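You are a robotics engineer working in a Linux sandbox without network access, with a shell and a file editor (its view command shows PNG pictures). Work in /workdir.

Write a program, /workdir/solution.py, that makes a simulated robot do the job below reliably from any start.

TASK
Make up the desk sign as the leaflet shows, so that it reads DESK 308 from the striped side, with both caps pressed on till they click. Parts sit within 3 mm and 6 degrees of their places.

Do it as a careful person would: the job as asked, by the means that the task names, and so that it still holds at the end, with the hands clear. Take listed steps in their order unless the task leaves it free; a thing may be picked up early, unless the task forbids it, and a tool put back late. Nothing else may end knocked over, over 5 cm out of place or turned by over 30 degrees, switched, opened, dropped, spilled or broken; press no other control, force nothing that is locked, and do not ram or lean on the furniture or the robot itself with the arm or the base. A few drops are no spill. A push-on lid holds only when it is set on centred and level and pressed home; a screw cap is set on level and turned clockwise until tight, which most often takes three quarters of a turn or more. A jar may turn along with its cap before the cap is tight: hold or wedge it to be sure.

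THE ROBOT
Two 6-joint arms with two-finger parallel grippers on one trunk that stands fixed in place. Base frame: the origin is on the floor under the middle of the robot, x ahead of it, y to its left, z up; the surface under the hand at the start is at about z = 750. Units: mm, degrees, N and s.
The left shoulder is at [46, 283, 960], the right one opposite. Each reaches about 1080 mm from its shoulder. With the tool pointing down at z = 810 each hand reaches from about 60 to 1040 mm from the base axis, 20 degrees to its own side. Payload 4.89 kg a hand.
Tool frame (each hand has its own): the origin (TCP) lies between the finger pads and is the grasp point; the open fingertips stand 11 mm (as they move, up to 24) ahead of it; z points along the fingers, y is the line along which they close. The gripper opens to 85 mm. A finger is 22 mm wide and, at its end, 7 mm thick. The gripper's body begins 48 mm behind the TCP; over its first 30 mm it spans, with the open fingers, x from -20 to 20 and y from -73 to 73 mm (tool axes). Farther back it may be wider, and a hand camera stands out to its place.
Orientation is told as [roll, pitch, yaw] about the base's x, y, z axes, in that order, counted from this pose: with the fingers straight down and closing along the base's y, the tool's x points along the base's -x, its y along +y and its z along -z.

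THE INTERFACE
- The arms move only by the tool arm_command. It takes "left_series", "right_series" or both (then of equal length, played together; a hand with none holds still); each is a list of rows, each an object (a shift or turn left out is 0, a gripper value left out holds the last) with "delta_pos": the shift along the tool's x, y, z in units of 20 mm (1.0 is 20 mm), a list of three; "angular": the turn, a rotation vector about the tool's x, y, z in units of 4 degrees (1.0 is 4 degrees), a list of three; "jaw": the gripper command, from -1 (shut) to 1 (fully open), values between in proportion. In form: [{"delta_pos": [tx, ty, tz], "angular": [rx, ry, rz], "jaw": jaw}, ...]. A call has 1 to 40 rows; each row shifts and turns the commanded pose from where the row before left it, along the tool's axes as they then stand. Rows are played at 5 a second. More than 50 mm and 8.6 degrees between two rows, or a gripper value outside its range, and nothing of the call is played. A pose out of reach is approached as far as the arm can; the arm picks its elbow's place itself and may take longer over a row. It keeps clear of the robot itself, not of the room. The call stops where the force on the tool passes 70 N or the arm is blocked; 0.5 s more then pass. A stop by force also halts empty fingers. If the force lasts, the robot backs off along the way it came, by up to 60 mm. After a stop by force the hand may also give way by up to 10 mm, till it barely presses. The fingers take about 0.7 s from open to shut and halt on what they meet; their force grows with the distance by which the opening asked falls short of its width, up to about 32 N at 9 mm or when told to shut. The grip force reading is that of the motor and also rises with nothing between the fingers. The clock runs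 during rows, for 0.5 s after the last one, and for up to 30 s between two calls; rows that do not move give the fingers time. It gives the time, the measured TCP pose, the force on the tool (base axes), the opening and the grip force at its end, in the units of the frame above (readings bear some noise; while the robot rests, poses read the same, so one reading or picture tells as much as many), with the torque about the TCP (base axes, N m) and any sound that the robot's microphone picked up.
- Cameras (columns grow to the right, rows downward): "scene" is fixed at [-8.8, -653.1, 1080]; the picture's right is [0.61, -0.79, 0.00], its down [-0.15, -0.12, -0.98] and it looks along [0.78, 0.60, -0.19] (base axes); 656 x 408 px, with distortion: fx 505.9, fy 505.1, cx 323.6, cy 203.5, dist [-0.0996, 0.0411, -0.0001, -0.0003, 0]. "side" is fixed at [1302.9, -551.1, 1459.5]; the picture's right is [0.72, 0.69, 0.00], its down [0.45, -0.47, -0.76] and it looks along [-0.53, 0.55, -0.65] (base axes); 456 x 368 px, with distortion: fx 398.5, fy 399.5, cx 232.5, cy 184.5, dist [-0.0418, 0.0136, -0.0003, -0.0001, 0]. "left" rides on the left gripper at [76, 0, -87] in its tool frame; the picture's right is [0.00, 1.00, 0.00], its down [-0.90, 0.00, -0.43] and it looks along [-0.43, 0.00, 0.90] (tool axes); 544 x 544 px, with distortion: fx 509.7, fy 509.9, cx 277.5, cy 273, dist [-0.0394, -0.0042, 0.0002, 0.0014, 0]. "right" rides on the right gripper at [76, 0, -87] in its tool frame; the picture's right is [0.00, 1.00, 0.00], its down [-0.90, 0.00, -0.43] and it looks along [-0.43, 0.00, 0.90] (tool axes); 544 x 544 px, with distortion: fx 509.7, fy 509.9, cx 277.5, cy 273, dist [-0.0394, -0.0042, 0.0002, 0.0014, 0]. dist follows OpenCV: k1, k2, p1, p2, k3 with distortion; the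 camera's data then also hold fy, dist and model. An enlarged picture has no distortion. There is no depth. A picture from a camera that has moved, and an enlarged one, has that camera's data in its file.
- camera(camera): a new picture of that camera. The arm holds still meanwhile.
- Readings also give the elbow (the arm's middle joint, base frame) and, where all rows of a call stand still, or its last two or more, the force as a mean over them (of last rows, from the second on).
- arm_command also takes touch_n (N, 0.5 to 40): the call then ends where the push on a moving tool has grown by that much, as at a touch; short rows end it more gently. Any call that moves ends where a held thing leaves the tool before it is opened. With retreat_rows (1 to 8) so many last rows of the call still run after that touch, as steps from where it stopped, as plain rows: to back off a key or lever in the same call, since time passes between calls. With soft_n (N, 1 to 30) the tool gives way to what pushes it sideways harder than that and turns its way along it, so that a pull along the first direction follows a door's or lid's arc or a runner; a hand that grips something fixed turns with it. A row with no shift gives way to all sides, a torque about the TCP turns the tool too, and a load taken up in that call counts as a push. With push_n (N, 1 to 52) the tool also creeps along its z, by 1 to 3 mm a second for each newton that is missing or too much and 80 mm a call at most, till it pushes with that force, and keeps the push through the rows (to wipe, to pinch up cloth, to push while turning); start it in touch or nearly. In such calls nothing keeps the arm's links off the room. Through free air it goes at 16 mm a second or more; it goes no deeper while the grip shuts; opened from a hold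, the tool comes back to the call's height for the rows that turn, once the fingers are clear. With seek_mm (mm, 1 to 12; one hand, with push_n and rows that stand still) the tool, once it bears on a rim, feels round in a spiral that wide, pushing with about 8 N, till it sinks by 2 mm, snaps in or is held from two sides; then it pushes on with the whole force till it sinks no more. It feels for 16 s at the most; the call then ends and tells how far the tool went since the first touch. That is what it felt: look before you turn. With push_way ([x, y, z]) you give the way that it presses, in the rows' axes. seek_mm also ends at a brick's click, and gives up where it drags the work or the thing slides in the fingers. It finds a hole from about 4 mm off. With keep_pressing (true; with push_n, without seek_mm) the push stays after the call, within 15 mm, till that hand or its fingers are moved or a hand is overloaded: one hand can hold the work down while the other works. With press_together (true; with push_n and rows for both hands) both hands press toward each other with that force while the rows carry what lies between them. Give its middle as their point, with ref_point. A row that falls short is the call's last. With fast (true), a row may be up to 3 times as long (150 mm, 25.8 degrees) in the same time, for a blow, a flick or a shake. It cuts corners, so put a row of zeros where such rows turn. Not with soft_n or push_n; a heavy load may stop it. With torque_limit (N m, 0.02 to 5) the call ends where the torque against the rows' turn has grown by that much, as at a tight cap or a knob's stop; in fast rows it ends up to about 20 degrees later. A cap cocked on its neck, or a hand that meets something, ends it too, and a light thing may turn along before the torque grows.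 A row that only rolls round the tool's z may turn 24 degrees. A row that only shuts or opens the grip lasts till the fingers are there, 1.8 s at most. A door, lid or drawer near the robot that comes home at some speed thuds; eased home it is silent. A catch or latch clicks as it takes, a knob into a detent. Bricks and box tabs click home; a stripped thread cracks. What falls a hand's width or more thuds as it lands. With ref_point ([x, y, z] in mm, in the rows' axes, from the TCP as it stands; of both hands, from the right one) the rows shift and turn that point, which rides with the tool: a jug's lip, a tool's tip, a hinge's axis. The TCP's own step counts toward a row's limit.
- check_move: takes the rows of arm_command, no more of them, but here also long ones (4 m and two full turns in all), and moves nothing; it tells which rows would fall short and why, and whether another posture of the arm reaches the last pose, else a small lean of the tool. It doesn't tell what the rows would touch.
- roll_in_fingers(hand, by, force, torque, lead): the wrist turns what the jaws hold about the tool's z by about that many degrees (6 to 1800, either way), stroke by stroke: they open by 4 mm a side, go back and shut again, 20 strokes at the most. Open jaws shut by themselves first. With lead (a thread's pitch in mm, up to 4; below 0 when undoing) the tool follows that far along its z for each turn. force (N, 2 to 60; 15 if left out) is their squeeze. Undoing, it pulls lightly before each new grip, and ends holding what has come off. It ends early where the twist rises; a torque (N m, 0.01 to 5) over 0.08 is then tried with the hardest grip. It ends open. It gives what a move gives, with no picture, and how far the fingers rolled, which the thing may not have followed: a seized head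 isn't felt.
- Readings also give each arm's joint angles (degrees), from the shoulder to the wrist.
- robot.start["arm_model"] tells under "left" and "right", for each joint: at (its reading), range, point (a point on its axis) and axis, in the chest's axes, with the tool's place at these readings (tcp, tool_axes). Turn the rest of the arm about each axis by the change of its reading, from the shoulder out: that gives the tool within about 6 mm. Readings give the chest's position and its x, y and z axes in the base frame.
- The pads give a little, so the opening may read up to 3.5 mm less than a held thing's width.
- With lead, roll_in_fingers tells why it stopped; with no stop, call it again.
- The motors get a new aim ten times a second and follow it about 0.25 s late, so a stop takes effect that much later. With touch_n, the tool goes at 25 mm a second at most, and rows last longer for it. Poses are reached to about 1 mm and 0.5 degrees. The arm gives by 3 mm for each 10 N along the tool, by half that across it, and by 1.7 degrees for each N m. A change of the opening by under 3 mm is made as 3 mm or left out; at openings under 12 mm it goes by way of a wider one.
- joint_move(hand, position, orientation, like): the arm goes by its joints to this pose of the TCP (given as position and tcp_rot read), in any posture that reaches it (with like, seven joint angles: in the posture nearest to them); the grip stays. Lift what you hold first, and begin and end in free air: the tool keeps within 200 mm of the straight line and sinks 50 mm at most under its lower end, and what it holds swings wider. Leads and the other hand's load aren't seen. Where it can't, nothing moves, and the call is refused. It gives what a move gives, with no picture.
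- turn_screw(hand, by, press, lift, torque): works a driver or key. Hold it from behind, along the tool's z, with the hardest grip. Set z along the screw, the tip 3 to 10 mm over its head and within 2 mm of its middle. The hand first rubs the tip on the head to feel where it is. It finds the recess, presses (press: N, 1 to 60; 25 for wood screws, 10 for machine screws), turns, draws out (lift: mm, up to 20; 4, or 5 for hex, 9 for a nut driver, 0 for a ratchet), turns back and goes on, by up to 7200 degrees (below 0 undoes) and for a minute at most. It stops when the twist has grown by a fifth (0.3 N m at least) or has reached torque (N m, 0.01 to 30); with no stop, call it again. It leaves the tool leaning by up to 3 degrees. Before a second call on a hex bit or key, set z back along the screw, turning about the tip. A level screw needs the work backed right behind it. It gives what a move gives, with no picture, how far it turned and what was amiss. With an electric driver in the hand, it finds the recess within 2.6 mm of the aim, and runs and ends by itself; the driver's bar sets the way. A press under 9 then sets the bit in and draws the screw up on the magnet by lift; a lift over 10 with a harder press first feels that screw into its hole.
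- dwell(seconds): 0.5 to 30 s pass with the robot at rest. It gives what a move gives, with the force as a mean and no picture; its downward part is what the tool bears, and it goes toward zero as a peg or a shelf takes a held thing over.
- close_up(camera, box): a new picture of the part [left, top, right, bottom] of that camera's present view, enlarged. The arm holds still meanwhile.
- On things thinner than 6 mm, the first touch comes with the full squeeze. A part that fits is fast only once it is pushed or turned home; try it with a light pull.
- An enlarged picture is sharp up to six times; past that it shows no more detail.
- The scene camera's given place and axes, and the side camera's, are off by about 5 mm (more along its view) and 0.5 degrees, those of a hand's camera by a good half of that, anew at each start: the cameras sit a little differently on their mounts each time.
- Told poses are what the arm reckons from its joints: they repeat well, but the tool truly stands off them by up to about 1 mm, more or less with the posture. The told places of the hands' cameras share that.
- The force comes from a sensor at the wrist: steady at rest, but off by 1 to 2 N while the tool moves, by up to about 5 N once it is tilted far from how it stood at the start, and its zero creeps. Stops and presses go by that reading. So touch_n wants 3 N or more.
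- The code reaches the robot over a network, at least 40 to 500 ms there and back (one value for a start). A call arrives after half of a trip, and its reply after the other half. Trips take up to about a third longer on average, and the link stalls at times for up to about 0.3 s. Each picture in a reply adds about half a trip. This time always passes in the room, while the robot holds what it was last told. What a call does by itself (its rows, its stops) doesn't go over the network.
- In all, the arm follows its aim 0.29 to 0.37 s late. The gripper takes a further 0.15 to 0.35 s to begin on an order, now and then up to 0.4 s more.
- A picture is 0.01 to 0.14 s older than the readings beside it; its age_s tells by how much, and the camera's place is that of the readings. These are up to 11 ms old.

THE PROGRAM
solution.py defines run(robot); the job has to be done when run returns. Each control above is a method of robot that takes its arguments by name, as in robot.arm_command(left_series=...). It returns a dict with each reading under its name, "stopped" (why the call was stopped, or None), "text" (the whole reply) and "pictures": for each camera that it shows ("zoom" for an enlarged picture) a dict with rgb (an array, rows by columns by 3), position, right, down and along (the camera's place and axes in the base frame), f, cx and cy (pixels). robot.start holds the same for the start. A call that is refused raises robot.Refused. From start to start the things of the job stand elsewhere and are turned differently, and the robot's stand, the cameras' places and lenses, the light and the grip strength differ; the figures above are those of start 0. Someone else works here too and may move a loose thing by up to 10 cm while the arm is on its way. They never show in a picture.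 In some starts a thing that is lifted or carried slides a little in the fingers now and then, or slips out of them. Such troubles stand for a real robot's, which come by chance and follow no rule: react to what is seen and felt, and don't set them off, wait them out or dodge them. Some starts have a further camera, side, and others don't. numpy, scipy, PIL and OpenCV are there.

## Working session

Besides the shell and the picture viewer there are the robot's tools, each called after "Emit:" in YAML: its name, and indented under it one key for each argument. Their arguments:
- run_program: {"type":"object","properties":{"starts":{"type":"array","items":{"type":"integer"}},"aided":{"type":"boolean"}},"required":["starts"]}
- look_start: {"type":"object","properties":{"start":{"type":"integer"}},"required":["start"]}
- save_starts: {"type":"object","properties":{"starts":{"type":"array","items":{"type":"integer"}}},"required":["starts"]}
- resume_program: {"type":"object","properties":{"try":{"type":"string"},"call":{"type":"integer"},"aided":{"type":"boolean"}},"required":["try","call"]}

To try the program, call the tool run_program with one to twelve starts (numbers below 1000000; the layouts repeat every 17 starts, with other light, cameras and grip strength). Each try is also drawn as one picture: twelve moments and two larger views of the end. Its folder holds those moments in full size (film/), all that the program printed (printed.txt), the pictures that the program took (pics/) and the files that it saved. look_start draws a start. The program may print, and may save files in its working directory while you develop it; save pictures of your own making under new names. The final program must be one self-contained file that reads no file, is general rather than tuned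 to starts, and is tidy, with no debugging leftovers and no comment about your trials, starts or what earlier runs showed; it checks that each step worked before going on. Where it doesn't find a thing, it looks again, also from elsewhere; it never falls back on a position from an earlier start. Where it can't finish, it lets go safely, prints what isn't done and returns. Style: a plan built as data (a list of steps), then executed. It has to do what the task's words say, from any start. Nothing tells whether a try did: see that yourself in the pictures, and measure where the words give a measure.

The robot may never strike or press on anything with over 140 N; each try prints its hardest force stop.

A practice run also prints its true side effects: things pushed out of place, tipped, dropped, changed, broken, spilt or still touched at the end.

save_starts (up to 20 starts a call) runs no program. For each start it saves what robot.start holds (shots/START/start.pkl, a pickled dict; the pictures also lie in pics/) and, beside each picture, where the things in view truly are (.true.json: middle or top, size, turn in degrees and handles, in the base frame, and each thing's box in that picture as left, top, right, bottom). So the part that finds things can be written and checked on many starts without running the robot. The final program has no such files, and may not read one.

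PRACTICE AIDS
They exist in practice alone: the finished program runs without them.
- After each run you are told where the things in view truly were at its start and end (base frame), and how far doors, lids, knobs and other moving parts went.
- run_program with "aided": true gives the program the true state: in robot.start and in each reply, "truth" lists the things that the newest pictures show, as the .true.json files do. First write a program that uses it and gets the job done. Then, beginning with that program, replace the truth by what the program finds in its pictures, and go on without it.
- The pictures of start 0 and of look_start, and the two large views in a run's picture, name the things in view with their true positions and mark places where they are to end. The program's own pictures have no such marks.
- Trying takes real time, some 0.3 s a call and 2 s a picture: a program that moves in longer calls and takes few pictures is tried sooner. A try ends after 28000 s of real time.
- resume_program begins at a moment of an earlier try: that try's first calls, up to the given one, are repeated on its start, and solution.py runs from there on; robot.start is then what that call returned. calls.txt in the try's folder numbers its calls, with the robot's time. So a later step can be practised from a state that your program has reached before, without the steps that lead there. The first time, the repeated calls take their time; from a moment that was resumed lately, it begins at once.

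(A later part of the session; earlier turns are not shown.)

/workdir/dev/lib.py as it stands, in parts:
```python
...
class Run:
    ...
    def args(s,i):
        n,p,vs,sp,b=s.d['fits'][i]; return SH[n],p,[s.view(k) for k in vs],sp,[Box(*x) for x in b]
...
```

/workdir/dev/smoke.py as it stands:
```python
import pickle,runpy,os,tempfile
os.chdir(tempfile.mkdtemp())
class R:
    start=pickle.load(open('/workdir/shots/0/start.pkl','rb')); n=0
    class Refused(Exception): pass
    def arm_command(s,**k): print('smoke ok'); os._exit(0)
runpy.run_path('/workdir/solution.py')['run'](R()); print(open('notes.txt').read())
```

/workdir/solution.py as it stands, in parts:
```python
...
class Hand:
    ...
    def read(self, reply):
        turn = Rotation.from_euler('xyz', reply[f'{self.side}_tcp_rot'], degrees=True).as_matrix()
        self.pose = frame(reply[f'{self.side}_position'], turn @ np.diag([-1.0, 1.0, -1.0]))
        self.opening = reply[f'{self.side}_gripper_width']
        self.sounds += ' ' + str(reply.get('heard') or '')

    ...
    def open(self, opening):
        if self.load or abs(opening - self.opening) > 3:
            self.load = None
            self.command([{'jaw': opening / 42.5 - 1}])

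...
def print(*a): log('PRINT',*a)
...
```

```bash
cd /workdir && cat src/4_motion.py src/5_planning.py
```

```text
# ---------------------------------------------------------------------------------------------------
# The arms
# ---------------------------------------------------------------------------------------------------

# How far a hand stands back before and after a grip, and by how much its jaws open to let go.
STAND_OFF = 55
RELEASE = 12

# slack: how much farther the arm could stretch; twist: the last joint; links: points along wrist and forearm.
Posture = namedtuple('Posture', 'slack twist links')


class Arm:
    """The kinematics of one arm, elbow up, from the robot's own model of it."""

    def __init__(self, model, chest):
        points, axes = np.array(model['point']), np.array(model['axis'])
        side = axes[1] * np.sign(axes[1][1])
        flat = points - np.outer(points @ side, side)
        self.base = points[0] + chest
        self.offset = (points[6] - points[0]) @ side
        self.upper, self.fore = norm(flat[3] - flat[1]), norm(flat[4] - flat[3])
        self.knuckle = abs((points[6] - points[4]) @ axes[5])
        self.tool = abs((model['tcp'] - points[5]) @ axes[6])

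    def wrist_axes(self, position, pointing):
        """The wrist's middle, the normal of the arm's plane and the direction of the last link but one."""
        wrist = position - self.tool * pointing
        out = (wrist - self.base)[:2]
        heading = np.arctan2(out[1], out[0]) - np.arcsin(np.clip(self.offset / norm(out), -1, 1))
        side = np.array([-np.sin(heading), np.cos(heading), 0])
        return wrist, side, unit(np.cross(pointing, side))

    def posture(self, pose):
        wrist, side, link = self.wrist_axes(pose[:3, 3], pose[:3, 2])
        bend = wrist - self.knuckle * link
        end = bend - self.offset * side
        span = norm(end - self.base)
        opening = np.arccos(np.clip((self.upper ** 2 + span ** 2 - self.fore ** 2) / (2 * self.upper * span), -1, 1))
        way = (end - self.base) / span
        elbow = self.base + self.upper * (np.cos(opening) * way + np.sin(opening) * np.cross(way, side))
        twist = np.degrees(np.arctan2(link @ pose[:3, 1], -link @ pose[:3, 0]))
        links = np.vstack([np.linspace(wrist, bend, 3), np.linspace(bend, end, 4), np.linspace(end, elbow, 8)])
        return Posture(self.upper + self.fore - span, twist, links)

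    def reaches(self, pose, slack=4.0):
        posture = self.posture(pose)
        return posture.slack >= slack and abs(posture.twist) <= 170 and posture.links[0, 0] > 270

    def raised(self, pose, height):
        """The pose lifted to a height, and drawn in toward the shoulder as far as the reach needs."""
        pose = shifted(pose, max(0, height - pose[2, 3]) * Z)
        inward = unit((self.base - pose[:3, 3]) * (1, 1, 0))
        for _ in range(80):
            if self.posture(pose).slack >= 3:
                break
            pose = shifted(pose, 4 * inward)
        return pose

    def sweep(self, start, end, pace):
        """Poses, one to a row, from start to end, with the last joint kept within its range."""
        twists = self.posture(start).twist, self.posture(end).twist

        def between(share):
            mix = start + share * (end - start)
            pointing = unit(mix[:3, 2])
            link = self.wrist_axes(mix[:3, 3], pointing)[2]
            straight = frame(mix[:3, 3], np.array([-link, np.cross(link, pointing), pointing]).T)
            return straight @ frame(turn=(twists[0] + share * (twists[1] - twists[0])) * Z)

        probes = [between(share) for share in np.linspace(0, 1, 7)]
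        turn = 6 * max(norm(turn_of(inverse(a) @ b)) for a, b in zip(probes, probes[1:]))
        count = int(np.ceil(max(norm(end[:3, 3] - start[:3, 3]) / pace, turn / 7.5) - 0.01))
        return [between((row + 1) / count) for row in range(count)]


@functools.lru_cache(maxsize=None)
def hand_points(opening):
    """Points over the hand, and the room that each of them needs."""
    boxes = gripper_boxes(opening) + [CAMERA_BOX]
    groups = [surface(solid, 5 if index < 2 else 8 if index < 6 else 16) for index, solid in enumerate(boxes)]
    room = [np.full(len(group), 0.8 if index < 2 else 2 if index < 8 else 5) for index, group in enumerate(groups)]
    return np.vstack(groups), np.concatenate(room)


class Hand:
    """One arm with its gripper and camera. load is the thing it holds, with its pose in the tool's axes."""

    LINK_RADIUS = 55

    def __init__(self, robot, side):
        self.robot, self.side = robot, side
        self.arm = Arm(robot.start['arm_model'][side], np.array(robot.start['chest position']))
        self.rest = frame((330, 1.15 * self.arm.base[1], DESK + 380), 180 * Y)
        self.mount = np.eye(4)
        self.calibrated = False
        self.camera_offsets = []
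        self.load = None
        self.span = 0.0
        self.sounds = ''
        self.read(robot.start)
        self.aim = self.pose

    def read(self, reply):
        turn = Rotation.from_euler('xyz', reply[f'{self.side}_tcp_rot'], degrees=True).as_matrix()
        self.pose = frame(reply[f'{self.side}_position'], turn @ np.diag([-1.0, 1.0, -1.0]))
        self.opening = reply[f'{self.side}_gripper_width']
        self.sounds += ' ' + str(reply.get('heard') or '')

    def clicked(self):
        return 'snap' in self.sounds or 'click' in self.sounds

    def held(self):
        """The load where it is now, with the gripper, camera and arm that hold it."""
        links = [Box(frame(point), np.full(3, 45)) for point in self.arm.posture(self.pose).links]
        holder = placed(gripper_boxes(self.opening) + [CAMERA_BOX], self.pose) + links
        return Thing(self.load.shape, self.pose @ self.load.pose, self.load.label, holder)

    def call(self, control, **arguments):
        try:
            return control(**arguments)
        except self.robot.Refused as refusal:
            self.aim = self.pose
            raise Trouble(f'a call for the {self.side} hand was refused: {refusal}') from None

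    def command(self, rows, **options):
        """Plays rows; tells whether they were stopped."""
        reply = self.call(self.robot.arm_command, **{f'{self.side}_series': rows}, **options)
        self.read(reply)
        if reply['stopped'] or 'push_n' in options:
            self.aim = self.pose
        if self.load and self.opening < 0.6 * self.span:
            name, self.load = self.load.name, None
            raise Trouble(f'the {name} slipped out of the fingers')
        return bool(reply['stopped'])

    def follow(self, path, settle=0, **options):
        """Goes through poses, one to a row; tells whether the hand was stopped on the way."""
        rows = []
        for pose in path:
            step = inverse(self.aim) @ pose
            rows.append({'delta_pos': (step[:3, 3] / 20).tolist(), 'angular': (turn_of(step) / 4).tolist()})
            self.aim = pose
        rows += [{}] * settle
        return any(self.command(rows[first:first + 40], **options) for first in range(0, len(rows), 40))

    def feel(self, goal, force=6, pace=5):
        """Moves in a straight line till it touches something; tells whether it did."""
        return self.follow(self.arm.sweep(self.aim, goal, pace), touch_n=force)

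    def sink(self, height, force):
        """Goes slowly straight down to a height or till it touches something; tells whether it did."""
        return self.feel(shifted(self.aim, (height - self.aim[2, 3]) * Z), force, pace=1.5)

    def push(self, force, motions):
        """Presses straight down, and meanwhile goes through some motions from where it is, one to a row."""
        self.follow([motion @ self.aim for motion in motions], push_n=force, push_way=(-self.aim[2, :3]).tolist())

    def glide(self, path):
        """Follows a path through free air to its end. The aim is drawn toward where the hand really gets."""
        for _ in range(3):
            if path and self.follow(path, settle=1):
                self.follow([], settle=4)
                raise Trouble(f'the {self.side} arm was stopped on its way')
            drift = inverse(self.aim) @ self.pose
            if norm(drift[:3, 3]) < 2.5:
                self.aim = self.aim @ frame(0.4 * drift[:3, 3], 0.4 * turn_of(drift))
                return
            path, self.aim = self.arm.sweep(self.pose, self.aim, 10), self.pose
        raise Trouble(f'the {self.side} arm fell short')

    def move(self, goal, pace=10):
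        self.glide(self.arm.sweep(self.aim, goal, pace))

    def clearance(self, pose, opening, boxes, cargo=()):
        """The least room, beyond what is needed, between hand, arm and cargo and the boxes or the desk."""
        points, room = hand_points(round(opening))
        links = self.arm.posture(pose).links
        points = np.vstack([apply(pose, np.vstack([points, *cargo])), links])
        room = np.r_[room, np.zeros(len(points) - len(room) - len(links)), np.full(len(links), self.LINK_RADIUS)]
        return (np.minimum(distances(points, boxes), points[:, 2] - DESK) - room).min()

    def cargo(self):
        """Points over the load, as it is held and as it would hang after sliding down in the fingers."""
        if not self.load:
            return []
        points = apply(self.load.pose, surface(self.load.shape.boxes[0], 10))
        return [points, points - self.pose[2, :3] * min(35, 2 * self.load.shape.half[2])]

    def travel(self, goal, boxes):
        """Goes to a pose by the lowest way that keeps well clear of the boxes."""
        start, cargo = self.aim, self.cargo()
        ends = [(pose, self.clearance(pose, self.opening, boxes, cargo)) for pose in (start, goal)]
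        over = frame((600, self.arm.base[1] / 2, 0), 180 * Y)

        def margin(pose):
            wanted = min(min(room, 20) - 1 + 0.3 * (norm(pose[:2, 3] - end[:2, 3]) + norm(turn_of(inverse(end) @ pose)))
                         for end, room in ends)
            return self.clearance(pose, self.opening, boxes, cargo) - min(wanted, 25)

        ways = []
        for detour, height in itertools.product(([], [over]), (130, 170, 220, 290)):
            knots = [start] + [self.arm.raised(pose, DESK + height) for pose in [start] + detour + [goal]] + [goal]
            path = [pose for a, b in zip(knots, knots[1:]) for pose in self.arm.sweep(a, b, 25 if cargo else 35)]
            ways.append((min(map(margin, path), default=0), path))
            if ways[-1][0] >= 0:
                break
        least, path = max(ways, key=lambda way: way[0])
        if least < -15:
            raise Trouble(f'the {self.side} arm has no clear way')
        self.glide(path)

    def align(self, goal, points):
        """Brings points of the tool over their places at a goal. Tiny moves are coarse, so it hops there anew."""
        for attempt in range(6):
            if norm((apply(self.pose, points) - apply(goal, points))[:, :2]).max() > 0.5 + 0.05 * attempt:
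                self.glide([shifted(goal, 5 * goal[:3, 1] + 3 * Z), goal])

    def open(self, opening):
        if self.load or abs(opening - self.opening) > 3:
            self.load = None
            self.command([{'jaw': opening / 42.5 - 1}])

    def shut(self):
        self.command([{'jaw': -1}])
        self.span = self.opening

    def let_go(self, wider=RELEASE):
        self.open(self.opening + wider)
        self.move(self.aim @ frame(-STAND_OFF * Z))

    def lift(self):
        """Lifts the load clear and tells whether that worked; if something holds it back, it is put back."""
        start = self.aim
        stuck = self.feel(shifted(start, 30 * Z), force=9)
        if stuck:
            self.move(start)
        return not stuck

    def look(self, points=None):
        """Takes a picture: of all that the camera sees, or enlarged round some points."""
        sample = self.robot.start['pictures'][self.side]
        size = np.array(sample['rgb'].shape[1::-1])
        low, high = 0 * size, size
        if points is not None:
            seen = apply(inverse(self.pose @ CAMERA @ self.mount), points)
            pixels = np.clip(seen[:, :2] / np.maximum(seen[:, 2:], 1) * sample['f'] + (sample['cx'], sample['cy']), 0, size)
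            side = np.clip(np.ptp(pixels, axis=0).max() + 60, 130, size.min())
            low = np.clip((pixels.min(axis=0) + pixels.max(axis=0) - side) / 2, 0, size - side)
            high = low + side
        reply = self.call(self.robot.close_up, camera=self.side, box=[int(value) for value in (*low, *high)])
        view = View(reply['pictures']['zoom'], self.mount, placed(gripper_boxes(self.opening), self.pose))
        self.camera_offsets.append(inverse(view.told) @ self.pose)
        self.pose = view.told @ np.mean(self.camera_offsets, axis=0)
        return view

    def gauge(self, view):
        """Trues the load's place between the fingers from a view of it upright; gives how far it has slid down."""
        shape, held = self.load.shape, self.held().pose
        best = max((fit(shape, shifted(held, -slide * Z), [view], (0, 1, 2, 0, 0, 0))
                    for slide in np.arange(0, min(40, 2 * shape.half[2]), 3)), key=lambda each: each.support + each.weakest)
        if best.support < 0.8:
            return 0
        self.load.pose = self.load.pose @ frame((inverse(held) @ best.pose)[1, 3] * Y)
        return max(0, held[2, 3] - best.pose[2, 3])

    def sight(self, pose, points, boxes):
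        """The share of the points that the camera would see from a pose, past boxes, fingers and load."""
        seen = apply(inverse(pose @ CAMERA), points)
        own = placed(gripper_boxes(self.opening) + solids(filter(None, [self.load])), pose)
        inside = (np.abs(seen[:, :2]) < 0.5 * seen[:, 2:]).all(axis=1)
        return np.mean(inside & ~hidden(points, (pose @ CAMERA)[:3, 3], boxes + own, 0.45))

    def lookout(self, pose, asides, points, boxes):
        """Of some poses beside this one, the first with room round it and a good sight of the points."""
        poses = [self.arm.raised(shifted(pose, aside), DESK + 120) for aside in asides]
        return max(poses, key=lambda each: (min(12, self.clearance(each, self.opening, boxes, self.cargo()[:1])),
                                            min(0.25, self.sight(each, points, boxes))))

    def viewpoint(self, target, heading, tilt, distance, boxes):
        """(How far off, the tool's pose) for the nearest thing to a look along heading, tilt from plumb."""
        camera = frame(target, heading * Z) @ frame(turn=(180 - tilt) * Y) @ frame(turn=90 * Z) @ frame(-distance * Z)
        ideal = camera @ inverse(CAMERA)
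        hinge = unit(np.cross(Z, self.arm.base - target))
        options = itertools.product(range(0, 90, 6), (0, 15, -15, 30, -30, 60, -60, 90, -90))
        for lean, swing in sorted(options, key=lambda option: option[0] + 0.6 * abs(option[1])):
            pose = turned(turned(ideal, swing * Z, target), lean * hinge, target)
            if pose[2, 2] < -0.55 and self.arm.reaches(pose, 12) and self.clearance(pose, 85, boxes, self.cargo()) > 25:
                return lean + 0.6 * abs(swing), pose
        return np.inf, None
# ---------------------------------------------------------------------------------------------------
# Choosing a hand and a grip
# ---------------------------------------------------------------------------------------------------

# start, end: the part's poses; grip: the tool's pose in the part's axes; opening: the jaws' before they shut.
Move = namedtuple('Move', 'hand start end grip opening')

MEETING = (600, 0, DESK + 190)


def alike(shape, pose):
    """The poses that come to the same for a part."""
    if shape is CAP and abs(pose[2, 2]) < 0.9:
        return [pose]
    return [pose @ frame(turn=angle * Z) for angle in range(0, 360, {CAP: 30, RAIL: 180}.get(shape, 360))]


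def grip_width(shape, grip):
    return 2 * shape.half @ np.abs(grip[:3, 1])


def drawn_back(tool, extent):
    """The tool's pose, moved so that its camera sees as far as that along the tool's x."""
    return tool @ frame(max(0, extent - 50) * (X - Z))


def place_pads(shape, axes, settings):
    """The grip with these tool axes whose pads cover the part best and touch nothing else in any (pose, boxes)."""
    half = np.abs(axes.T) @ shape.half
    tips = np.array(list(itertools.product(np.arange(-12, 13, 2.0), [0], np.arange(-half[2], 11, 0.5))))
    extent = (0, 0, 6.5) if shape is CAP else np.minimum(shape.half - 0.5, 30) * (np.abs(axes[:, 1]) < 0.5)
    patch = np.array(list(itertools.product(*(np.linspace(-each, each, 13 if each else 1) for each in extent)))) @ axes
    weights = np.exp(-(norm(patch) / 16) ** 2)
    inside = np.minimum(11 - np.abs(patch[:, 0] - tips[:, :1]), 3 * (tips[:, 2:] - patch[:, 2]))
    cover = np.sqrt(np.maximum(inside, 0) / 11) @ weights / weights.sum() - 0.001 * np.abs(tips[:, 0])
    outline = [(0, 0)] + [(side * 11, -back) for side in (-1, 1) for back in (0, 12, 24)] + [(-15, -37), (15, -37)]
    rim = np.array([(x, side * (half[1] + out), z) for x, z in outline for side in (-1, 1) for out in (0, 12)])
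    points = (tips[:, None] + rim).reshape(-1, 3) @ axes.T
    for pose, boxes in settings:
        there = apply(pose, points)
        room = np.minimum(distances(there, near(boxes, pose[:3, 3], 70)) - 0.5, there[:, 2] - DESK)
        cover[room.reshape(len(tips), -1).min(axis=1) < 1.4] = 0
    if cover.max() < (0.1 if shape is CAP else 0.02):
        return None
    return frame(axes @ (tips[cover.argmax()] - fingertip(2 * half[1]) * Z), axes)


def workable(hand, pose, width, opening, boxes):
    """Whether a hand can get to a pose and away from it, both with open jaws and with the part in them."""
    stages = [(pose, opening), (pose, width), (shifted(pose, 15 * Z), width), (shifted(pose, 40 * Z), width),
              (pose @ frame(-0.4 * STAND_OFF * Z), opening), (pose @ frame(-STAND_OFF * Z), opening)]
    return all(hand.arm.reaches(stage) and hand.clearance(stage, jaws, boxes) > 0 for stage, jaws in stages)


def strain(hand, pose):
    """How awkward a tool pose is: leaning, stretched or wound up."""
    posture = hand.arm.posture(pose)
    if pose[2, 2] > -0.45 or posture.slack < 0 or abs(posture.twist) > 168 or posture.links[:, 2].min() < DESK + 70:
        return np.inf
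    return np.degrees(np.arccos(min(-pose[2, 2], 1))) + 0.4 * max(0, 25 - posture.slack) + 0.02 * abs(posture.twist)


def plan_move(hands, thing, ends, boxes, closings=(Y, -Y)):
    """The least awkward way to bring a thing to one of the poses in one grip; None if there is none."""
    shape, options = thing.shape, []
    starts = alike(shape, thing.pose) if shape is CAP else [thing.pose]
    for hand, closing, angle in itertools.product(hands, closings, range(0, 360, 5)):
        across = np.roll(closing, 1)
        axes = frame(turn=angle * closing)[:3, :3] @ np.array([across, closing, np.cross(across, closing)]).T
        rough = frame(-16 * axes[:, 2], axes)
        picks, places = ([(strain(hand, pose @ rough), pose) for pose in poses if pose[2, :3] @ axes[:, 2] < -0.45]
                         for poses in (starts, ends))
        options += [(a + b + 0.02 * max(a, b) ** 1.5, hand, start, end, axes)
                    for (a, start), (b, end) in itertools.product(picks, places) if a + b < np.inf]
    for _, hand, start, end, axes in sorted(options, key=lambda option: option[0])[:400]:
        grip = place_pads(shape, axes, ((start, boxes + thing.holder), (end, boxes)))
        if grip is None:
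            continue
        width = grip_width(shape, grip)
        if workable(hand, end @ grip, width, width + RELEASE, boxes):
            for opening in (width + 24, width + 9):
                if workable(hand, start @ grip, width, opening, boxes + thing.holder):
                    return Move(hand, start, end, grip, opening)
    return None


def free_places(shape, free, boxes, beside):
    """A few places on the bare desk with room round them, within reach of both hands and not far from a point."""
    cells, free = GRID[::8, ::8].reshape(-1, 3), free[::8, ::8].ravel()
    room = np.minimum(free, distances(cells, boxes)) - shape.half.max()
    merit = np.minimum(room, 90) - 0.15 * norm(cells - (680, 0, DESK)) - 0.05 * norm(cells - beside)
    merit[room < 10] = -np.inf
    for _ in range(4):
        if merit.max() > -np.inf:
            yield cells[merit.argmax()]
            merit[norm(cells - cells[merit.argmax()]) < 100] = -np.inf


def desk_poses(shape, up, place):
    """The part resting at a place with one of its axes up, at various headings."""
    across = np.roll(up, 1)
    axes = np.array([across, np.cross(up, across), up])
    return [frame(place + shape.half @ np.abs(up) * Z, heading * Z) @ frame(turn=axes) for heading in range(0, 360, 30)]


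def upward(pose):
    """The part's axis that points most nearly up."""
    return max((X, Y, Z, -X, -Y, -Z), key=lambda axis: pose[2, :3] @ axis)


def plan_halt(hands, thing, free, boxes):
    """A move to a free place that leaves a thing upright, or else a quarter turn from upright."""
    shape = thing.shape
    places = list(free_places(shape, free, boxes, thing.position))
    for up, place in itertools.product({CAP: (Z, X, -X), RAIL: (Z, Y, -Y)}.get(shape, (Z, X, -X, Y, -Y)), places):
        edges = (Z, -Z, X, -X) if shape is DIGIT_TILE else (Z, -Z)
        move = plan_move(hands, thing, desk_poses(shape, up, place), boxes, edges if up[1] else (Y, -Y))
        if move:
            return move
    return None


def plan_lift(hands, thing, boxes):
    """For a fallen tile or rail, a square grip that leaves its middle free for the other hand. The move has no end."""
    if thing.shape is CAP or thing.pose[2, 2] > 0.9:
        return None
    level = Y if abs(thing.pose[2, 1]) < 0.7 else Z
    closing, aside = {DIGIT_TILE: (X, 0), WORD_TILE: (Z, 29), RAIL: (level, 45)}[thing.shape]
    half = np.r_[13 if aside else 18, thing.shape.half[1:]]
    for hand, offset in itertools.product(hands, (frame(aside * X), frame(-aside * X))):
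        portion = Thing(Shape([box(-half, half)]), thing.pose @ offset)
        move = plan_move([hand], portion, [portion.pose], boxes, (closing, -closing))
        if move and np.abs(move.grip[:3, 2]).max() > 0.98:
            return Move(hand, thing.pose, None, offset @ move.grip, move.opening)
    return None


def plan_touch(hands, points, boxes):
    """(hand, pose at the first point) for the least awkward way of the shut fingertips to some points, or None."""
    options = []
    for hand, lean, swing, twist in itertools.product(hands, range(0, 46, 3), range(0, 360, 45), range(0, 360, 30)):
        heading = bearing(points[0] - hand.arm.base) + swing
        axes = frame(turn=heading * Z) @ frame(turn=(180 - lean) * Y) @ frame(turn=twist * Z)
        poses = [shifted(axes, point) @ frame(-fingertip(0) * Z) for point in points]
        options.append((max(strain(hand, pose) for pose in poses), hand, poses))
    for cost, hand, poses in sorted(options, key=lambda option: option[0]):
        if cost < np.inf and all(hand.arm.reaches(pose, 8) and hand.clearance(pose, 0, boxes) > 0 for pose in poses):
            return hand, poses[0]
    return None


def ways_out(thing, boxes):
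    """Shifts over the desk that leave more room round a thing for fingers and gripper or bring it nearer, best first."""
    points = surface(Box(thing.pose, thing.shape.half - 2), 6)
    middle = points[norm(points - thing.position) < 45]

    def overlap(shift):
        return np.sum(distances(points + shift, boxes) == 0)

    def merit(shift):
        fingers = min(distances(middle + shift, boxes).min(), 30)
        gripper = min(distances(thing.position[None] + shift + 55 * Z, boxes)[0], 90)
        return fingers + gripper - 0.2 * norm(thing.position + shift - MEETING)

    doubt = min(overlap(0), 0.1 * len(points))
    shifts = [shift for length in (60, 35, 15) for shift in ring(0, length, 16)
              if all(overlap(share * shift) <= (1 - share) * doubt for share in np.linspace(0.2, 1, 8))]
    return sorted(shifts, key=merit, reverse=True)[:8]


def offering(giver, taker):
    """The pose in which one hand holds its load out to the other: top first, unless the fingers cover that."""
    toward = bearing(taker.arm.base - giver.arm.base)
    way = frame(turn=toward * Z)[:3, :3] @ (X + Z)
    first = giver.load.pose[:3, 2 if abs(giver.load.pose[2, 2]) < 0.8 else 1]
    poses = [frame(MEETING, (toward + swing) * Z) @ frame(turn=(180 - lean) * Y) @ frame(turn=twist * Z)
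             for swing, lean, twist in itertools.product((0, 20, -20), (45, 60), range(0, 360, 10))]
    return max(filter(giver.arm.reaches, poses), key=lambda pose: way @ pose[:3, :3] @ first)
```

```bash
cd /workdir && cat src/6_job.py; cat build.sh
```

```text
# ---------------------------------------------------------------------------------------------------
# The job
# ---------------------------------------------------------------------------------------------------

# Where each hand looks the desk over from: x, y to its own side, height above the desk, pitch ahead.
LOOKOUTS = ((770, 130, 350, 0), (770, 410, 350, 0), (600, 410, 370, 30), (520, 410, 430, 0),
            (640, 210, 420, -25), (520, 130, 430, 0), (600, 130, 370, 30))

# Where a part does not go in: the radii with which it is rubbed on the rim, and the shifts along the stand to try.
# The rail tips in the fingers when it misses a pin, so it is put down and picked up anew instead.
RUBS = (1.3, 2.3)
PROBES = (0, 0, 2, -2)

TRIES = 15


class Job:
    """What is known of the desk, and the actions on it. One hand works while the other rests."""

    def __init__(self, robot):
        self.hands = [Hand(robot, 'left'), Hand(robot, 'right')]
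        self.stand = None
        self.things = []
        self.spots = []
        self.seated = []
        self.clicked = []
        self.free = None
        self.surveys = 0
        self.stale = True
        self.busy = None
        self.baffled = None

    def seat(self, step):
        return self.stand.pose @ frame(step.seat)

    def parts(self, stand_pose):
        return [Thing(shape_of(step.part), stand_pose @ frame(step.seat)) for step in self.seated]

    def sign(self):
        return [self.stand] + self.parts(self.stand.pose) if self.stand else []

    def railed(self):
        return any(step.part == 'rail' for step in self.seated)

    def obstacles(self, *but):
        """Boxes round all that is in the way, but for some things or hands. A hand counts while it has a load."""
        loads = [hand.held() for hand in self.hands if hand.load and hand not in but]
        things = [thing for thing in self.sign() + self.things + loads if thing not in but]
        return ROOM + solids(things) + [solid for load in loads for solid in load.holder]

    def undone(self):
        return [step for step in PLAN if step not in (self.clicked if step.clicks else self.seated)]

    def park(self, hands):
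        for hand in hands:
            if norm(hand.pose[:3, 3] - hand.rest[:3, 3]) > 20:
                hand.travel(hand.rest, self.obstacles(hand))

    def go(self, hand, pose):
        self.park(other for other in self.hands if other is not hand and not other.load)
        hand.travel(pose, self.obstacles(hand))

    # ----- Looking -----

    def circle(self, hands, thing, sights):
        """Views of a thing at several (heading, tilt, distance), by the hand that gets there best."""
        middle, boxes = thing.corners.mean(axis=0), self.obstacles(*hands)
        tours = [(hand, [hand.viewpoint(middle, *sight, boxes) for sight in sights]) for hand in hands]
        hand, tour = min(tours, key=lambda each: sum(min(off, 150) for off, _ in each[1])
                         + 0.05 * norm(middle - each[0].arm.base))
        views = []
        for _, pose in tour:
            if pose is not None:
                self.go(hand, pose)
                if not hand.load:
                    hand.open(85)
                views.append(hand.look(thing.corners))
        return views

    def overview(self):
        """Views of the whole desk, from other places each time."""
        aside = 45 * min(self.surveys, 1) * frame(turn=137 * self.surveys * Z)[:3, 0]
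        self.surveys += 1
        views = []
        for hand in self.hands:
            for x, y, height, pitch in LOOKOUTS:
                pose = frame(aside + (x, y * np.sign(hand.arm.base[1]), DESK), (180 - pitch) * Y)
                self.go(hand, hand.arm.raised(pose, DESK + height))
                hand.open(85)
                views.append(hand.look())
        return views

    def true_camera(self, hand):
        """Finds how a hand's camera sits on its mount, from views of the stand from all round."""
        ahead = bearing(self.stand.position - hand.arm.base)
        sights = ((-135, 28, 250), (-70, 52, 340), (-30, 26, 340), (30, 52, 250), (70, 26, 250), (135, 40, 340))
        views = self.circle([hand], self.stand, [(ahead + turn, tilt, distance) for turn, tilt, distance in sights])
        fits = [fit(STAND, self.stand.pose, [view], (14, 14, 12, 0, 0, 3), solids(self.things)) for view in views]
        fits = [each for each in fits if each.support > 0.55 and each.weakest > 0.45]
        if len(fits) < 4:
            raise Trouble('the stand was not seen clearly')
        self.stand.pose = calibrate(fits, hand.mount)
        hand.calibrated = True

    def find_stand(self, views):
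        """Finds the stand. Tiles may hide its stripe, so once it has any it is taken to face as it did."""
        guesses = likely_poses(STAND, views, solids(self.things))
        if self.seated:
            guesses = [guess @ frame(turn=180 * Z * (guess[:3, 0] @ self.stand.pose[:3, 0] < 0))
                       for guess in guesses + [self.stand.pose]]
        fits = [fit(STAND, guess, views, (4, 4, 0, 0, 0, 2), solids(self.things + self.parts(guess))) for guess in guesses]
        if not fits:
            raise Trouble('the stand was not found')
        rough = [hand for hand in self.hands if not hand.calibrated]
        found = fits[self.surveys // 3 % len(fits)] if rough else max(fits, key=lambda each: each.support + each.weakest)
        self.stand = Thing(STAND, found.pose)
        for hand in rough[::-1]:
            self.true_camera(hand)

    def survey(self):
        """Finds everything on the desk anew."""
        views = self.overview()
        before, self.things = self.things, find_leaflet(raised_print(views))
        self.find_stand(views)
        self.things += find_blocks(views, self.sign() + self.things)
        if not self.railed():
            self.things += find_rail(views, self.sign() + self.things)
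        self.things += find_strays(views, self.stand, self.sign() + self.things)
        missed = [thing for thing in before if thing.shape in (RAIL, CAP, *TILES)
                  and not near(solids(self.things), thing.position, 5)]
        self.spots = [thing for thing in self.things if thing.label == 'spot'] + missed
        self.things = [thing for thing in self.things if thing.label != 'spot']
        self.free = free_radius(views)

    def examine(self, thing):
        """Looks at a thing from several sides to learn what it is and just how it lies."""
        heading = bearing(thing.position)
        if thing.shape in TILES and abs(thing.pose[2, 1]) < 0.7:
            heading = bearing(thing.pose[:3, 1])
        plain = thing.label and not near(solids(self.sign()), thing.position, 50)
        turns = (-50, 0, 50) if plain else (-135, -45, 45, 135)
        views = self.circle(self.hands, thing, [(heading + turn, 42, 280) for turn in turns])
        return bool(views) and identify(thing, views, self.obstacles(thing))

    def blocks(self):
        return [thing for thing in self.things if thing.label == 'block']

    def strays(self):
        """The spots of the last overview, then those that closer looks round the stand and the blocks show."""
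        while self.spots:
            yield self.spots.pop(0)
        for thing in [self.stand] + self.blocks():
            area = Thing(Shape([box((-170, -110, 0), (170, 110, 30))]), thing.pose)
            sights = [(40 * self.surveys + turn, 30, 340) for turn in range(0, 360, 60)]
            views = self.circle(self.hands, area, sights)
            if len(views) > 2:
                spots = find_strays(views, self.stand, self.sign() + self.things)
                yield from (spot for spot in spots if near(solids([area]), spot.position, 40))

    def candidates(self, step):
        """Things that may be a step's part, likeliest first. Spots are looked into only as they come up."""
        shape, seat = shape_of(step.part), self.seat(step)[:3, 3]
        kin = [thing for thing in self.things if thing.shape is shape]
        kin.sort(key=lambda thing: (not thing.label, norm(thing.position - seat)))
        others = [thing for thing in kin if thing.label not in (step.part, '')]
        yield from (thing for thing in kin if thing not in others)
        if shape is CAP:
            self.spots.sort(key=lambda spot: abs(np.log(spot.shape.half[:2].max() / 11)))
        half = shape.half.max() * np.array([0.8, 0.8, 0.3]) + 15
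        for spot in () if shape is RAIL else self.strays():
            thing = Thing(Shape([box(-half, half)]), frame(spot.position))
            tiles = solids(each for each in self.sign() + self.things if each.shape in TILES)
            if self.examine(thing) and self.examine(thing) and not near(tiles, thing.position, 3):
                self.things.append(thing)
                if thing.shape is shape:
                    yield thing
        yield from others

    def find(self, step):
        """The part for a step, freshly examined. A tile that is out of its block may have its print hidden."""
        blocks = solids(self.blocks())
        for thing in self.candidates(step):
            if not self.examine(thing):
                if thing.label == step.part:
                    raise Trouble(f'the {thing.name} is not where it was')
            elif thing.label == step.part:
                return thing
            elif thing.shape is shape_of(step.part) and not thing.label and distances(thing.corners + 4 * Z, blocks).all():
                return thing
        raise Trouble(f'the {step.part} was not found')

    def track_stand(self, views, covers):
        """Trues the stand's pose. A single view tells little about how it is turned."""
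        boxes = solids(self.sign()[1:] + self.things + covers)
        spread = (6, 6, 0, 0, 0, 2 if len(views) > 1 else 0.1)
        found = fit(RAILED_STAND if self.railed() else STAND, self.stand.pose, views, spread, boxes)
        if found.support < 0.5 or found.weakest < 0.35:
            raise Trouble('the stand is not where it was')
        self.stand.pose = found.pose

    def inspect(self, step, hands):
        """Looks for a step's part at its place; tells whether it is there. If it lies askew, it counts as loose."""
        shape, seat = shape_of(step.part), self.seat(step)
        across = bearing(self.stand.pose[:3, 1] * np.sign(self.stand.pose[:3, 1] @ self.stand.position))
        views = self.circle(hands, self.stand, ((across - 35, 55, 290), (across + 35, 30, 290)))
        self.track_stand(views, [Thing(shape, seat)])
        seat = self.seat(step)
        boxes = solids(self.sign() + [thing for thing in self.things if thing.label != step.part])
        tilt = min(15, np.degrees(step.depth / shape.half[0]))
        for lift, spread in ((0, (1.5, 1.5, 2, 1, 1, 0.5)), (step.depth / 2, (4, 3, step.depth, 4, tilt, 1))):
            found = fit(shape, shifted(seat, lift * Z), views, spread, boxes)
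            if found.support > 0.55 and found.weakest > 0.35:
                self.things = [thing for thing in self.things if norm(thing.position - found.pose[:3, 3]) > 10]
                error = inverse(seat) @ found.pose
                if norm(error[:3, 3]) < 2.6 and norm(turn_of(error)[:2]) < 5:
                    self.seated.append(step)
                else:
                    self.things.append(Thing(shape, found.pose, step.part))
                return True
        return False

    # ----- Handling -----

    def grasp(self, move, thing, boxes):
        """Takes hold of a thing, looking before and after the approach. By a tile's edges the tips feel their way down."""
        hand, shape = move.hand, thing.shape
        self.busy, thing.pose = hand, move.start
        ready = drawn_back(thing.pose @ move.grip @ frame(-STAND_OFF * Z), shape.half @ np.abs(move.grip[:3, 0]))
        self.go(hand, hand.lookout(ready, np.outer((40, -40, 0), ready[:3, 1]), thing.corners, boxes))
        hand.open(move.opening)
        spread = level_spread(thing.pose, 4, 0 if shape is CAP else 2)
        found = fit(shape, thing.pose, [hand.look(thing.corners)], spread, boxes)
        if found.support < 0.4:
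            raise Trouble(f'the {thing.name} is not where it was')
        if found.weakest > 0.4:
            thing.pose = found.pose
        grasp = thing.pose @ move.grip
        touched = hand.feel(grasp @ frame(-STAND_OFF * Z), force=7, pace=10) or hand.feel(grasp, force=7)
        hand.follow([], settle=1)
        found = fit(shape, thing.pose, [hand.look(thing.corners)], np.r_[3 * np.abs(move.grip[:3, 1]).round(), 0, 0, 0], boxes)
        if touched or found.support < 0.35 or norm(found.pose[:3, 3] - thing.position) > 2:
            hand.move(hand.aim @ frame(-STAND_OFF * Z))
            raise Trouble(f'the {thing.name} did not come between the fingers')
        width = grip_width(shape, move.grip)
        if shape in TILES and abs(move.grip[1, 1]) < 0.5:
            hand.open(width + 7)
            hand.feel(grasp @ frame(7 * Z), force=3, pace=1.5)
        held = inverse(hand.pose) @ thing.pose
        hand.shut()
        if not -3.5 < hand.opening - width < 2 or hand.opening < 2:
            hand.let_go(move.opening - hand.opening)
            raise Trouble(f'the fingers did not close on the {thing.name}')
        held = turned(held, np.degrees(np.cross((held @ move.grip)[:3, 1], Y)), held[:3, 3])
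        hand.load = Thing(shape, shifted(held, -held[1, 3] * Y), thing.label)

    def swing(self, hand):
        """Swings a rail that binds on one pin about that pin, so that its higher end drops over the other."""
        rail = hand.held().pose
        pin = apply(rail, -np.sign(rail[2, 0]) * PIN * X)
        askew = (bearing(self.stand.pose[:3, 0]) - bearing(rail[:3, 0]) + 90) % 180 - 90
        angles = np.r_[np.linspace(0, askew, 8), askew + 0.8 * np.sin(np.linspace(0, 2 * np.pi, 16))]
        hand.push(4, [turned(frame(), angle * Z, pin) for angle in angles])

    def pick(self, move, thing):
        self.grasp(move, thing, self.obstacles(thing))
        self.things.remove(thing)
        if not move.hand.lift():
            if thing.shape is RAIL and thing.position[2] > DESK + 70:
                self.swing(move.hand)
            move.hand.let_go()
            raise Trouble(f'the {thing.name} was stuck')

    def show(self, giver, taker):
        """Holds the load out for the other hand's camera, to read it and to learn just how it is held."""
        self.go(giver, offering(giver, taker))
        thing, facing = giver.held(), bearing(giver.arm.base - taker.arm.base)
        sights = [(facing + turn, tilt, 190 + thing.shape.half[0]) for turn, tilt in ((-45, 65), (0, 78), (45, 65))]
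        views = self.circle([taker], thing, sights)
        found = fit(thing.shape, thing.pose, views, (4, 4, 4, 4, 2, 4), thing.holder)
        if found.support < 0.45 or found.weakest < 0.3:
            raise Trouble(f'the {thing.name} was not seen in the fingers')
        thing.pose = found.pose
        if not thing.label:
            read_tile(thing, views, [])
        giver.load = Thing(thing.shape, inverse(giver.pose) @ thing.pose, thing.label)

    def hand_over(self, giver, step):
        """Passes a part to the other hand; gives that hand's move."""
        taker = next(hand for hand in self.hands if hand is not giver)
        self.show(giver, taker)
        if norm(turn_of(inverse(giver.pose) @ offering(giver, taker))) > 30:
            self.show(giver, taker)
        thing, boxes = giver.held(), self.obstacles(giver)
        move = self.plan_seating([taker], thing, step, boxes) or plan_halt([taker], thing, self.free, boxes)
        if not move:
            raise Trouble(f'the {thing.name} cannot be handed over')
        self.grasp(move, thing, boxes + thing.holder)
        giver.let_go()
        return move

    def set_down(self, hand, pose):
        """Stands the load on the desk, feeling for it."""
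        load, goal = hand.load, pose @ inverse(hand.load.pose)
        self.go(hand, shifted(goal, 40 * Z))
        if not hand.feel(shifted(goal, 4 * Z), force=4):
            hand.feel(shifted(goal, -3 * Z), force=3, pace=1)
        thing = Thing(load.shape, frame(np.r_[hand.held().position[:2], pose[2, 3]], pose[:3, :3]), load.label)
        hand.let_go(RELEASE if hand.opening > 10 else 4)
        self.things.append(thing)

    def lower(self, hand, goal, entry):
        """Lowers the load from its entry's height till it bears, rubbing it about while it is short of its goal."""
        half = hand.load.shape.half
        above = shifted(goal, (entry + 3) * Z)
        if not hand.feel(above):
            hand.align(above, apply(hand.load.pose, [(-half[0], 0, -half[2]), (half[0], 0, -half[2])]))
            hand.sink(goal[2, 3] - 3, force=4)
        for rub in RUBS:
            if hand.pose[2, 3] - goal[2, 3] > 2:
                hand.push(4, map(frame, [*ring(0, rub, 7 + round(2 * rub)), 0]))
                hand.sink(goal[2, 3] - 3, force=3)
        if hand.pose[2, 3] - goal[2, 3] < entry - 3.5:
            hand.sink(goal[2, 3] - 5, force=8)

    def insert(self, hand, step, end):
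        """Puts the load into its place, after a last look at both of them from beside it."""
        within = inverse(self.stand.pose) @ end
        hover = (105 - step.seat[2] + hand.load.shape.half[2]) * Z
        for probe in PROBES[:1] if hand.load.shape is RAIL else PROBES:
            goal = self.stand.pose @ within @ inverse(hand.load.pose)
            ready = drawn_back(shifted(goal, hover), hand.load.shape.half @ np.abs(hand.load.pose[0, :3]))
            asides = np.outer((-55, 55, -80, 80), goal[:3, 1] * np.copysign(1, goal[:3, 1] @ self.stand.pose[:3, 1]))
            self.go(hand, hand.lookout(ready, asides, apply(self.stand.pose, STAND.edges[:, :3]), self.obstacles(hand)))
            view = hand.look()
            slide = hand.gauge(view)
            self.track_stand([view], [Thing(hand.load.shape, shifted(hand.held().pose, -slide * Z))])
            goal = self.stand.pose @ frame(probe * X) @ within @ inverse(hand.load.pose)
            self.go(hand, hand.arm.raised(goal, goal[2, 3] + hover[2] + slide))
            self.lower(hand, goal, step.depth + slide)
            if hand.pose[2, 3] - goal[2, 3] < slide + min(step.depth - 3.5, 6.5) or not hand.lift():
                hand.let_go()
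                return
        raise Trouble(f'the {step.part} does not go in')

    def poise(self, hand, pose):
        """Brings the shut fingertips over a pose and lowers them till they touch."""
        self.go(hand, hand.arm.raised(pose, DESK + 130))
        hand.shut()
        hand.move(shifted(pose, 10 * Z))
        hand.sounds = ''
        hand.feel(shifted(pose, -18 * Z), force=4, pace=2)

    def drag(self, thing):
        """Draws a thing that cannot be gripped where it lies into the open, under the fingertips."""
        boxes = self.obstacles(thing)
        top = thing.position + (thing.shape.half / np.maximum(np.abs(thing.pose[2, :3]), 0.01)).min() * Z
        for shift in ways_out(thing, boxes):
            touch = plan_touch(self.hands, np.linspace(top, top + shift, 3) + 8 * Z, boxes)
            if touch:
                hand, pose = touch
                self.poise(hand, pose)
                hand.push(4, map(frame, np.linspace(0 * shift, shift, 12)))
                hand.move(hand.arm.raised(hand.aim, hand.aim[2, 3] + 30))
                thing.pose = shifted(thing.pose, shift)
                return
        raise Trouble(f'the {thing.name} cannot be got at where it is')

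    def press(self, step):
        """Presses a cap with the shut fingertips, harder each time, till it clicks."""
        touch = plan_touch(self.hands, [apply(self.seat(step), (CAP.half[2] + 14) * Z)], self.obstacles())
        if not touch:
            raise Trouble('the cap is out of reach')
        hand, above = touch
        self.poise(hand, above)
        for force in (15, 30, 42, 52, 52):
            if not hand.clicked():
                hand.push(force, [frame()] * 8)
        hand.move(shifted(above, 15 * Z))
        if not hand.clicked():
            self.seated.remove(step)
            raise Trouble('the cap did not click')
        self.clicked.append(step)

    def plan_seating(self, hands, thing, step, boxes):
        return plan_move(hands, thing, alike(thing.shape, self.seat(step)), boxes) if thing.label == step.part else None

    def choose(self, hands, thing, step):
        """The move that seats a thing, or else one that lifts it for the other hand or puts it down elsewhere."""
        boxes = self.obstacles(thing)
        hands = sorted(hands, key=lambda hand: -norm(hand.arm.base - self.seat(step)[:3, 3]))
        return (self.plan_seating(hands, thing, step, boxes) or plan_lift(hands, thing, boxes)
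                or plan_halt(hands, thing, self.free, boxes))

    def advance(self, step):
        """Brings a step's part to its seat, or else to a place on the desk from which that is easier."""
        thing = self.find(step)
        move = self.choose([hand for hand in self.hands if hand is not self.baffled], thing, step)
        if self.baffled and not move:
            move = self.choose([self.baffled], thing, step)
        if not move:
            self.drag(thing)
            return
        self.pick(move, thing)
        hand, _, end, _, _ = self.hand_over(move.hand, step) if move.end is None else move
        if norm(end[:3, 3] - self.seat(step)[:3, 3]) > 1:
            self.set_down(hand, end)
            return
        hand.sounds = ''
        self.insert(hand, step, end)
        if step.clicks and hand.clicked():
            self.seated.append(step)
            self.clicked.append(step)
        elif not self.inspect(step, [hand]):
            raise Trouble(f'the {step.part} is not in its place')

    def resting_place(self, hand):
        """A pose on a free place of the desk for a hand's load, upright if it can be; None if there is none."""
        shape, grip, boxes = hand.load.shape, inverse(hand.load.pose), self.obstacles(hand)
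        ups = [Z] * int(grip[2, 2] < -0.45) + [upward(frame(turn=180 * X) @ hand.load.pose)]
        for gap, up, place in itertools.product((2, 10), ups, free_places(shape, self.free, boxes, hand.pose[:3, 3])):
            for pose in sorted(desk_poses(shape, up, place), key=lambda each: strain(hand, each @ grip)):
                if workable(hand, shifted(pose @ grip, gap * Z), hand.opening, hand.opening + RELEASE, boxes):
                    return pose
        return None

    def unload(self):
        """Puts down whatever a hand still holds: on a free place, or else on what is right below it."""
        for hand in [hand for hand in self.hands if hand.load]:
            pose = self.resting_place(hand)
            if pose is None:
                hand.sink(DESK, force=4)
                hand.let_go()
            else:
                self.set_down(hand, pose)

    def attempt(self, step):
        """One try at a step; after any trouble the desk is looked over first."""
        if self.stale:
            self.unload()
            self.survey()
            if self.surveys > 1:
                self.inspect(step, self.hands)
            self.stale = False
        if step not in self.seated:
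            self.advance(step)
        if step in self.seated and step in self.undone():
            self.press(step)

    def carry_out(self, step):
        """Tries a step till it is done. A hand that meets the same trouble twice running leaves it to the other."""
        last = None
        for _ in range(TRIES):
            try:
                self.attempt(step)
                self.baffled = None
            except TROUBLES as trouble:
                print(f'{step.name}: {trouble}')
                self.baffled = self.busy if str(trouble) == last else None
                self.stale, last = True, str(trouble)
            if step not in self.undone():
                return True
        return False

    def work(self):
        for step in PLAN:
            if not self.carry_out(step) and not step.clicks:
                break
        for _ in range(3):
            try:
                self.unload()
                self.park(self.hands)
            except TROUBLES as trouble:
                print(f'clearing away: {trouble}')


def run(robot):
    job = Job(robot)
    job.work()
    print('Not done: ' + ', '.join(step.name for step in job.undone()) if job.undone() else 'The sign is made up.')
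#!/bin/bash
# build.sh [extra dev files...]  -> solution.py
cd /workdir
python3 - "$@" <<'PY'
import glob,sys
parts=[open(f).read().rstrip('\n') for f in sorted(glob.glob('src/[0-9]*.py'))+sys.argv[1:]]
open('solution.py','w').write('\n\n\n'.join(parts)+'\n')
PY
python3 -m py_compile solution.py && wc -l solution.py; rm -rf __pycache__
python3 -u dev/smoke.py
```

```bash
cd /workdir && ./build.sh && awk 'length>120 {print FILENAME": "FNR": "length}' src/*.py | wc -l; awk 'length>120 {print FILENAME":"FNR": "length}' src/*.py; python3 -m pyflakes solution.py 2>&1 | head; python3 - <<'E'
import ast,re,collections
src=open('/workdir/solution.py').read()
t=ast.parse(src)
names=[]
for n in ast.walk(t):
    if isinstance(n,(ast.FunctionDef,ast.ClassDef)): names.append(n.name)
for n in t.body:
    if isinstance(n,ast.Assign):
        for x in ast.walk(n.targets[0]):
            if isinstance(x,ast.Name): names.append(x.id)
for n in names:
    c=len(re.findall(r'\b'+re.escape(n)+r'\b',src))
    if c<2: print('unused',n)
# attributes set but never read
sets=collections.Counter();gets=collections.Counter()
for n in ast.walk(t):
    if isinstance(n,ast.Attribute):
        (sets if isinstance(n.ctx,ast.Store) else gets)[n.attr]+=1
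print([a for a in sets if not gets[a]])
# unused locals / args
for f in ast.walk(t):
    if isinstance(f,ast.FunctionDef):
        st=set(a.arg for a in f.args.args);ld=set()
        for n in ast.walk(f):
            if isinstance(n,ast.Name):
                (st if isinstance(n.ctx,ast.Store) else ld).add(n.id)
        u=st-ld-{'_','self'}
        if u: print(f.name,u)
E
```

```text
1834 solution.py
smoke ok
19
src/2_vision.py:96: 124
src/2_vision.py:108: 123
src/2_vision.py:114: 125
src/3_finding.py:194: 123
src/3_finding.py:270: 124
src/3_finding.py:279: 123
src/3_finding.py:284: 121
src/3_finding.py:287: 123
src/3_finding.py:321: 123
src/3_finding.py:326: 121
src/3_finding.py:328: 124
src/4_motion.py:247: 124
src/4_motion.py:261: 124
src/5_planning.py:153: 121
src/6_job.py:111: 123
src/6_job.py:115: 121
src/6_job.py:188: 123
src/6_job.py:225: 123
src/6_job.py:240: 127
python3.13: No module named pyflakes
unused run
[]
edge_chart {'layer'}
```

```bash
cd /workdir && diff -r src src_v4 && echo same; awk 'length>120 {print FILENAME":"FNR": "$0}' src/*.py; cat dev/ed.py; ls runs | tail -3
```

```text
same
src/2_vision.py:96:         return np.stack([np.float16(cv2.distanceTransform(np.uint8(each), cv2.DIST_L2, 3).clip(0, 999)) for each in others])
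src/2_vision.py:108:         return np.float32(cv2.remap(self.rgb, np.float32(pixels), None, cv2.INTER_LINEAR, borderMode=cv2.BORDER_REPLICATE))
src/2_vision.py:114:         return cv2.warpPerspective(np.float32(image), warp, GRID.shape[1::-1], flags=cv2.INTER_LINEAR | cv2.WARP_INVERSE_MAP)
src/3_finding.py:194:         alike_boxes = placed(alike_boxes, stand.pose) + solids(each for each in known + things if each.shape.edges is None)
src/3_finding.py:270:             thick = np.abs((out * (view.project(corners + 2.3 * turns[:, None, :, 1]) - pixels)).sum(axis=2, keepdims=True))
src/3_finding.py:279:         turns, places = Rotation.random(60000, random).as_matrix(), random.normal(middle - 8 * Z, (11, 11, 17), (60000, 3))
src/3_finding.py:284:             turns = Rotation.from_rotvec(random.normal(0, reach / 90, size)).as_matrix() @ turns[kept].repeat(24, axis=0)
src/3_finding.py:287:             kept = (24 * np.arange(len(costs)) + costs.argmin(axis=1))[costs.min(axis=1).argsort()[:int(0.8 * len(costs))]]
src/3_finding.py:321:             yield [(thing.shape, thing.pose @ frame(turn=roll * X)) for roll in ((0, 90) if thing.shape is RAIL else (0,))]
src/3_finding.py:326:         fits = [(shape, fit(shape, pose, views, spreads.get(shape, (3, 3, 2, 3, 3, 3)), boxes)) for shape, pose in group]
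src/3_finding.py:328:                 if each.support > (0.7 if shape is CAP else 0.5) and each.weakest > 0.35 and each.samples > 22 * len(views)]
src/4_motion.py:247:             pixels = np.clip(seen[:, :2] / np.maximum(seen[:, 2:], 1) * sample['f'] + (sample['cx'], sample['cy']), 0, size)
src/4_motion.py:261:                     for slide in np.arange(0, min(40, 2 * shape.half[2]), 3)), key=lambda each: each.support + each.weakest)
src/5_planning.py:153:     """Shifts over the desk that leave more room round a thing for fingers and gripper or bring it nearer, best first."""
src/6_job.py:111:         fits = [fit(STAND, guess, views, (4, 4, 0, 0, 0, 2), solids(self.things + self.parts(guess))) for guess in guesses]
src/6_job.py:115:         found = fits[self.surveys // 3 % len(fits)] if rough else max(fits, key=lambda each: each.support + each.weakest)
src/6_job.py:188:             elif thing.shape is shape_of(step.part) and not thing.label and distances(thing.corners + 4 * Z, blocks).all():
src/6_job.py:225:         """Takes hold of a thing, looking before and after the approach. By a tile's edges the tips feel their way down."""
src/6_job.py:240:         found = fit(shape, thing.pose, [hand.look(thing.corners)], np.r_[3 * np.abs(move.grip[:3, 1]).round(), 0, 0, 0], boxes)
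def sub(p,a,b,new):
    s=open(p).read(); i=s.index(a); j=s.index(b,i) if b else len(s); open(p,'w').write(s[:i]+new+s[j:])
def rep(p,a,b):
    s=open(p).read(); assert a in s,a; open(p,'w').write(s.replace(a,b))
G,V,F,M,P,J=['/workdir/src/'+n+'.py' for n in ('1_geometry','2_vision','3_finding','4_motion','5_planning','6_job')]
030_start97
030_start98
030_start99
```

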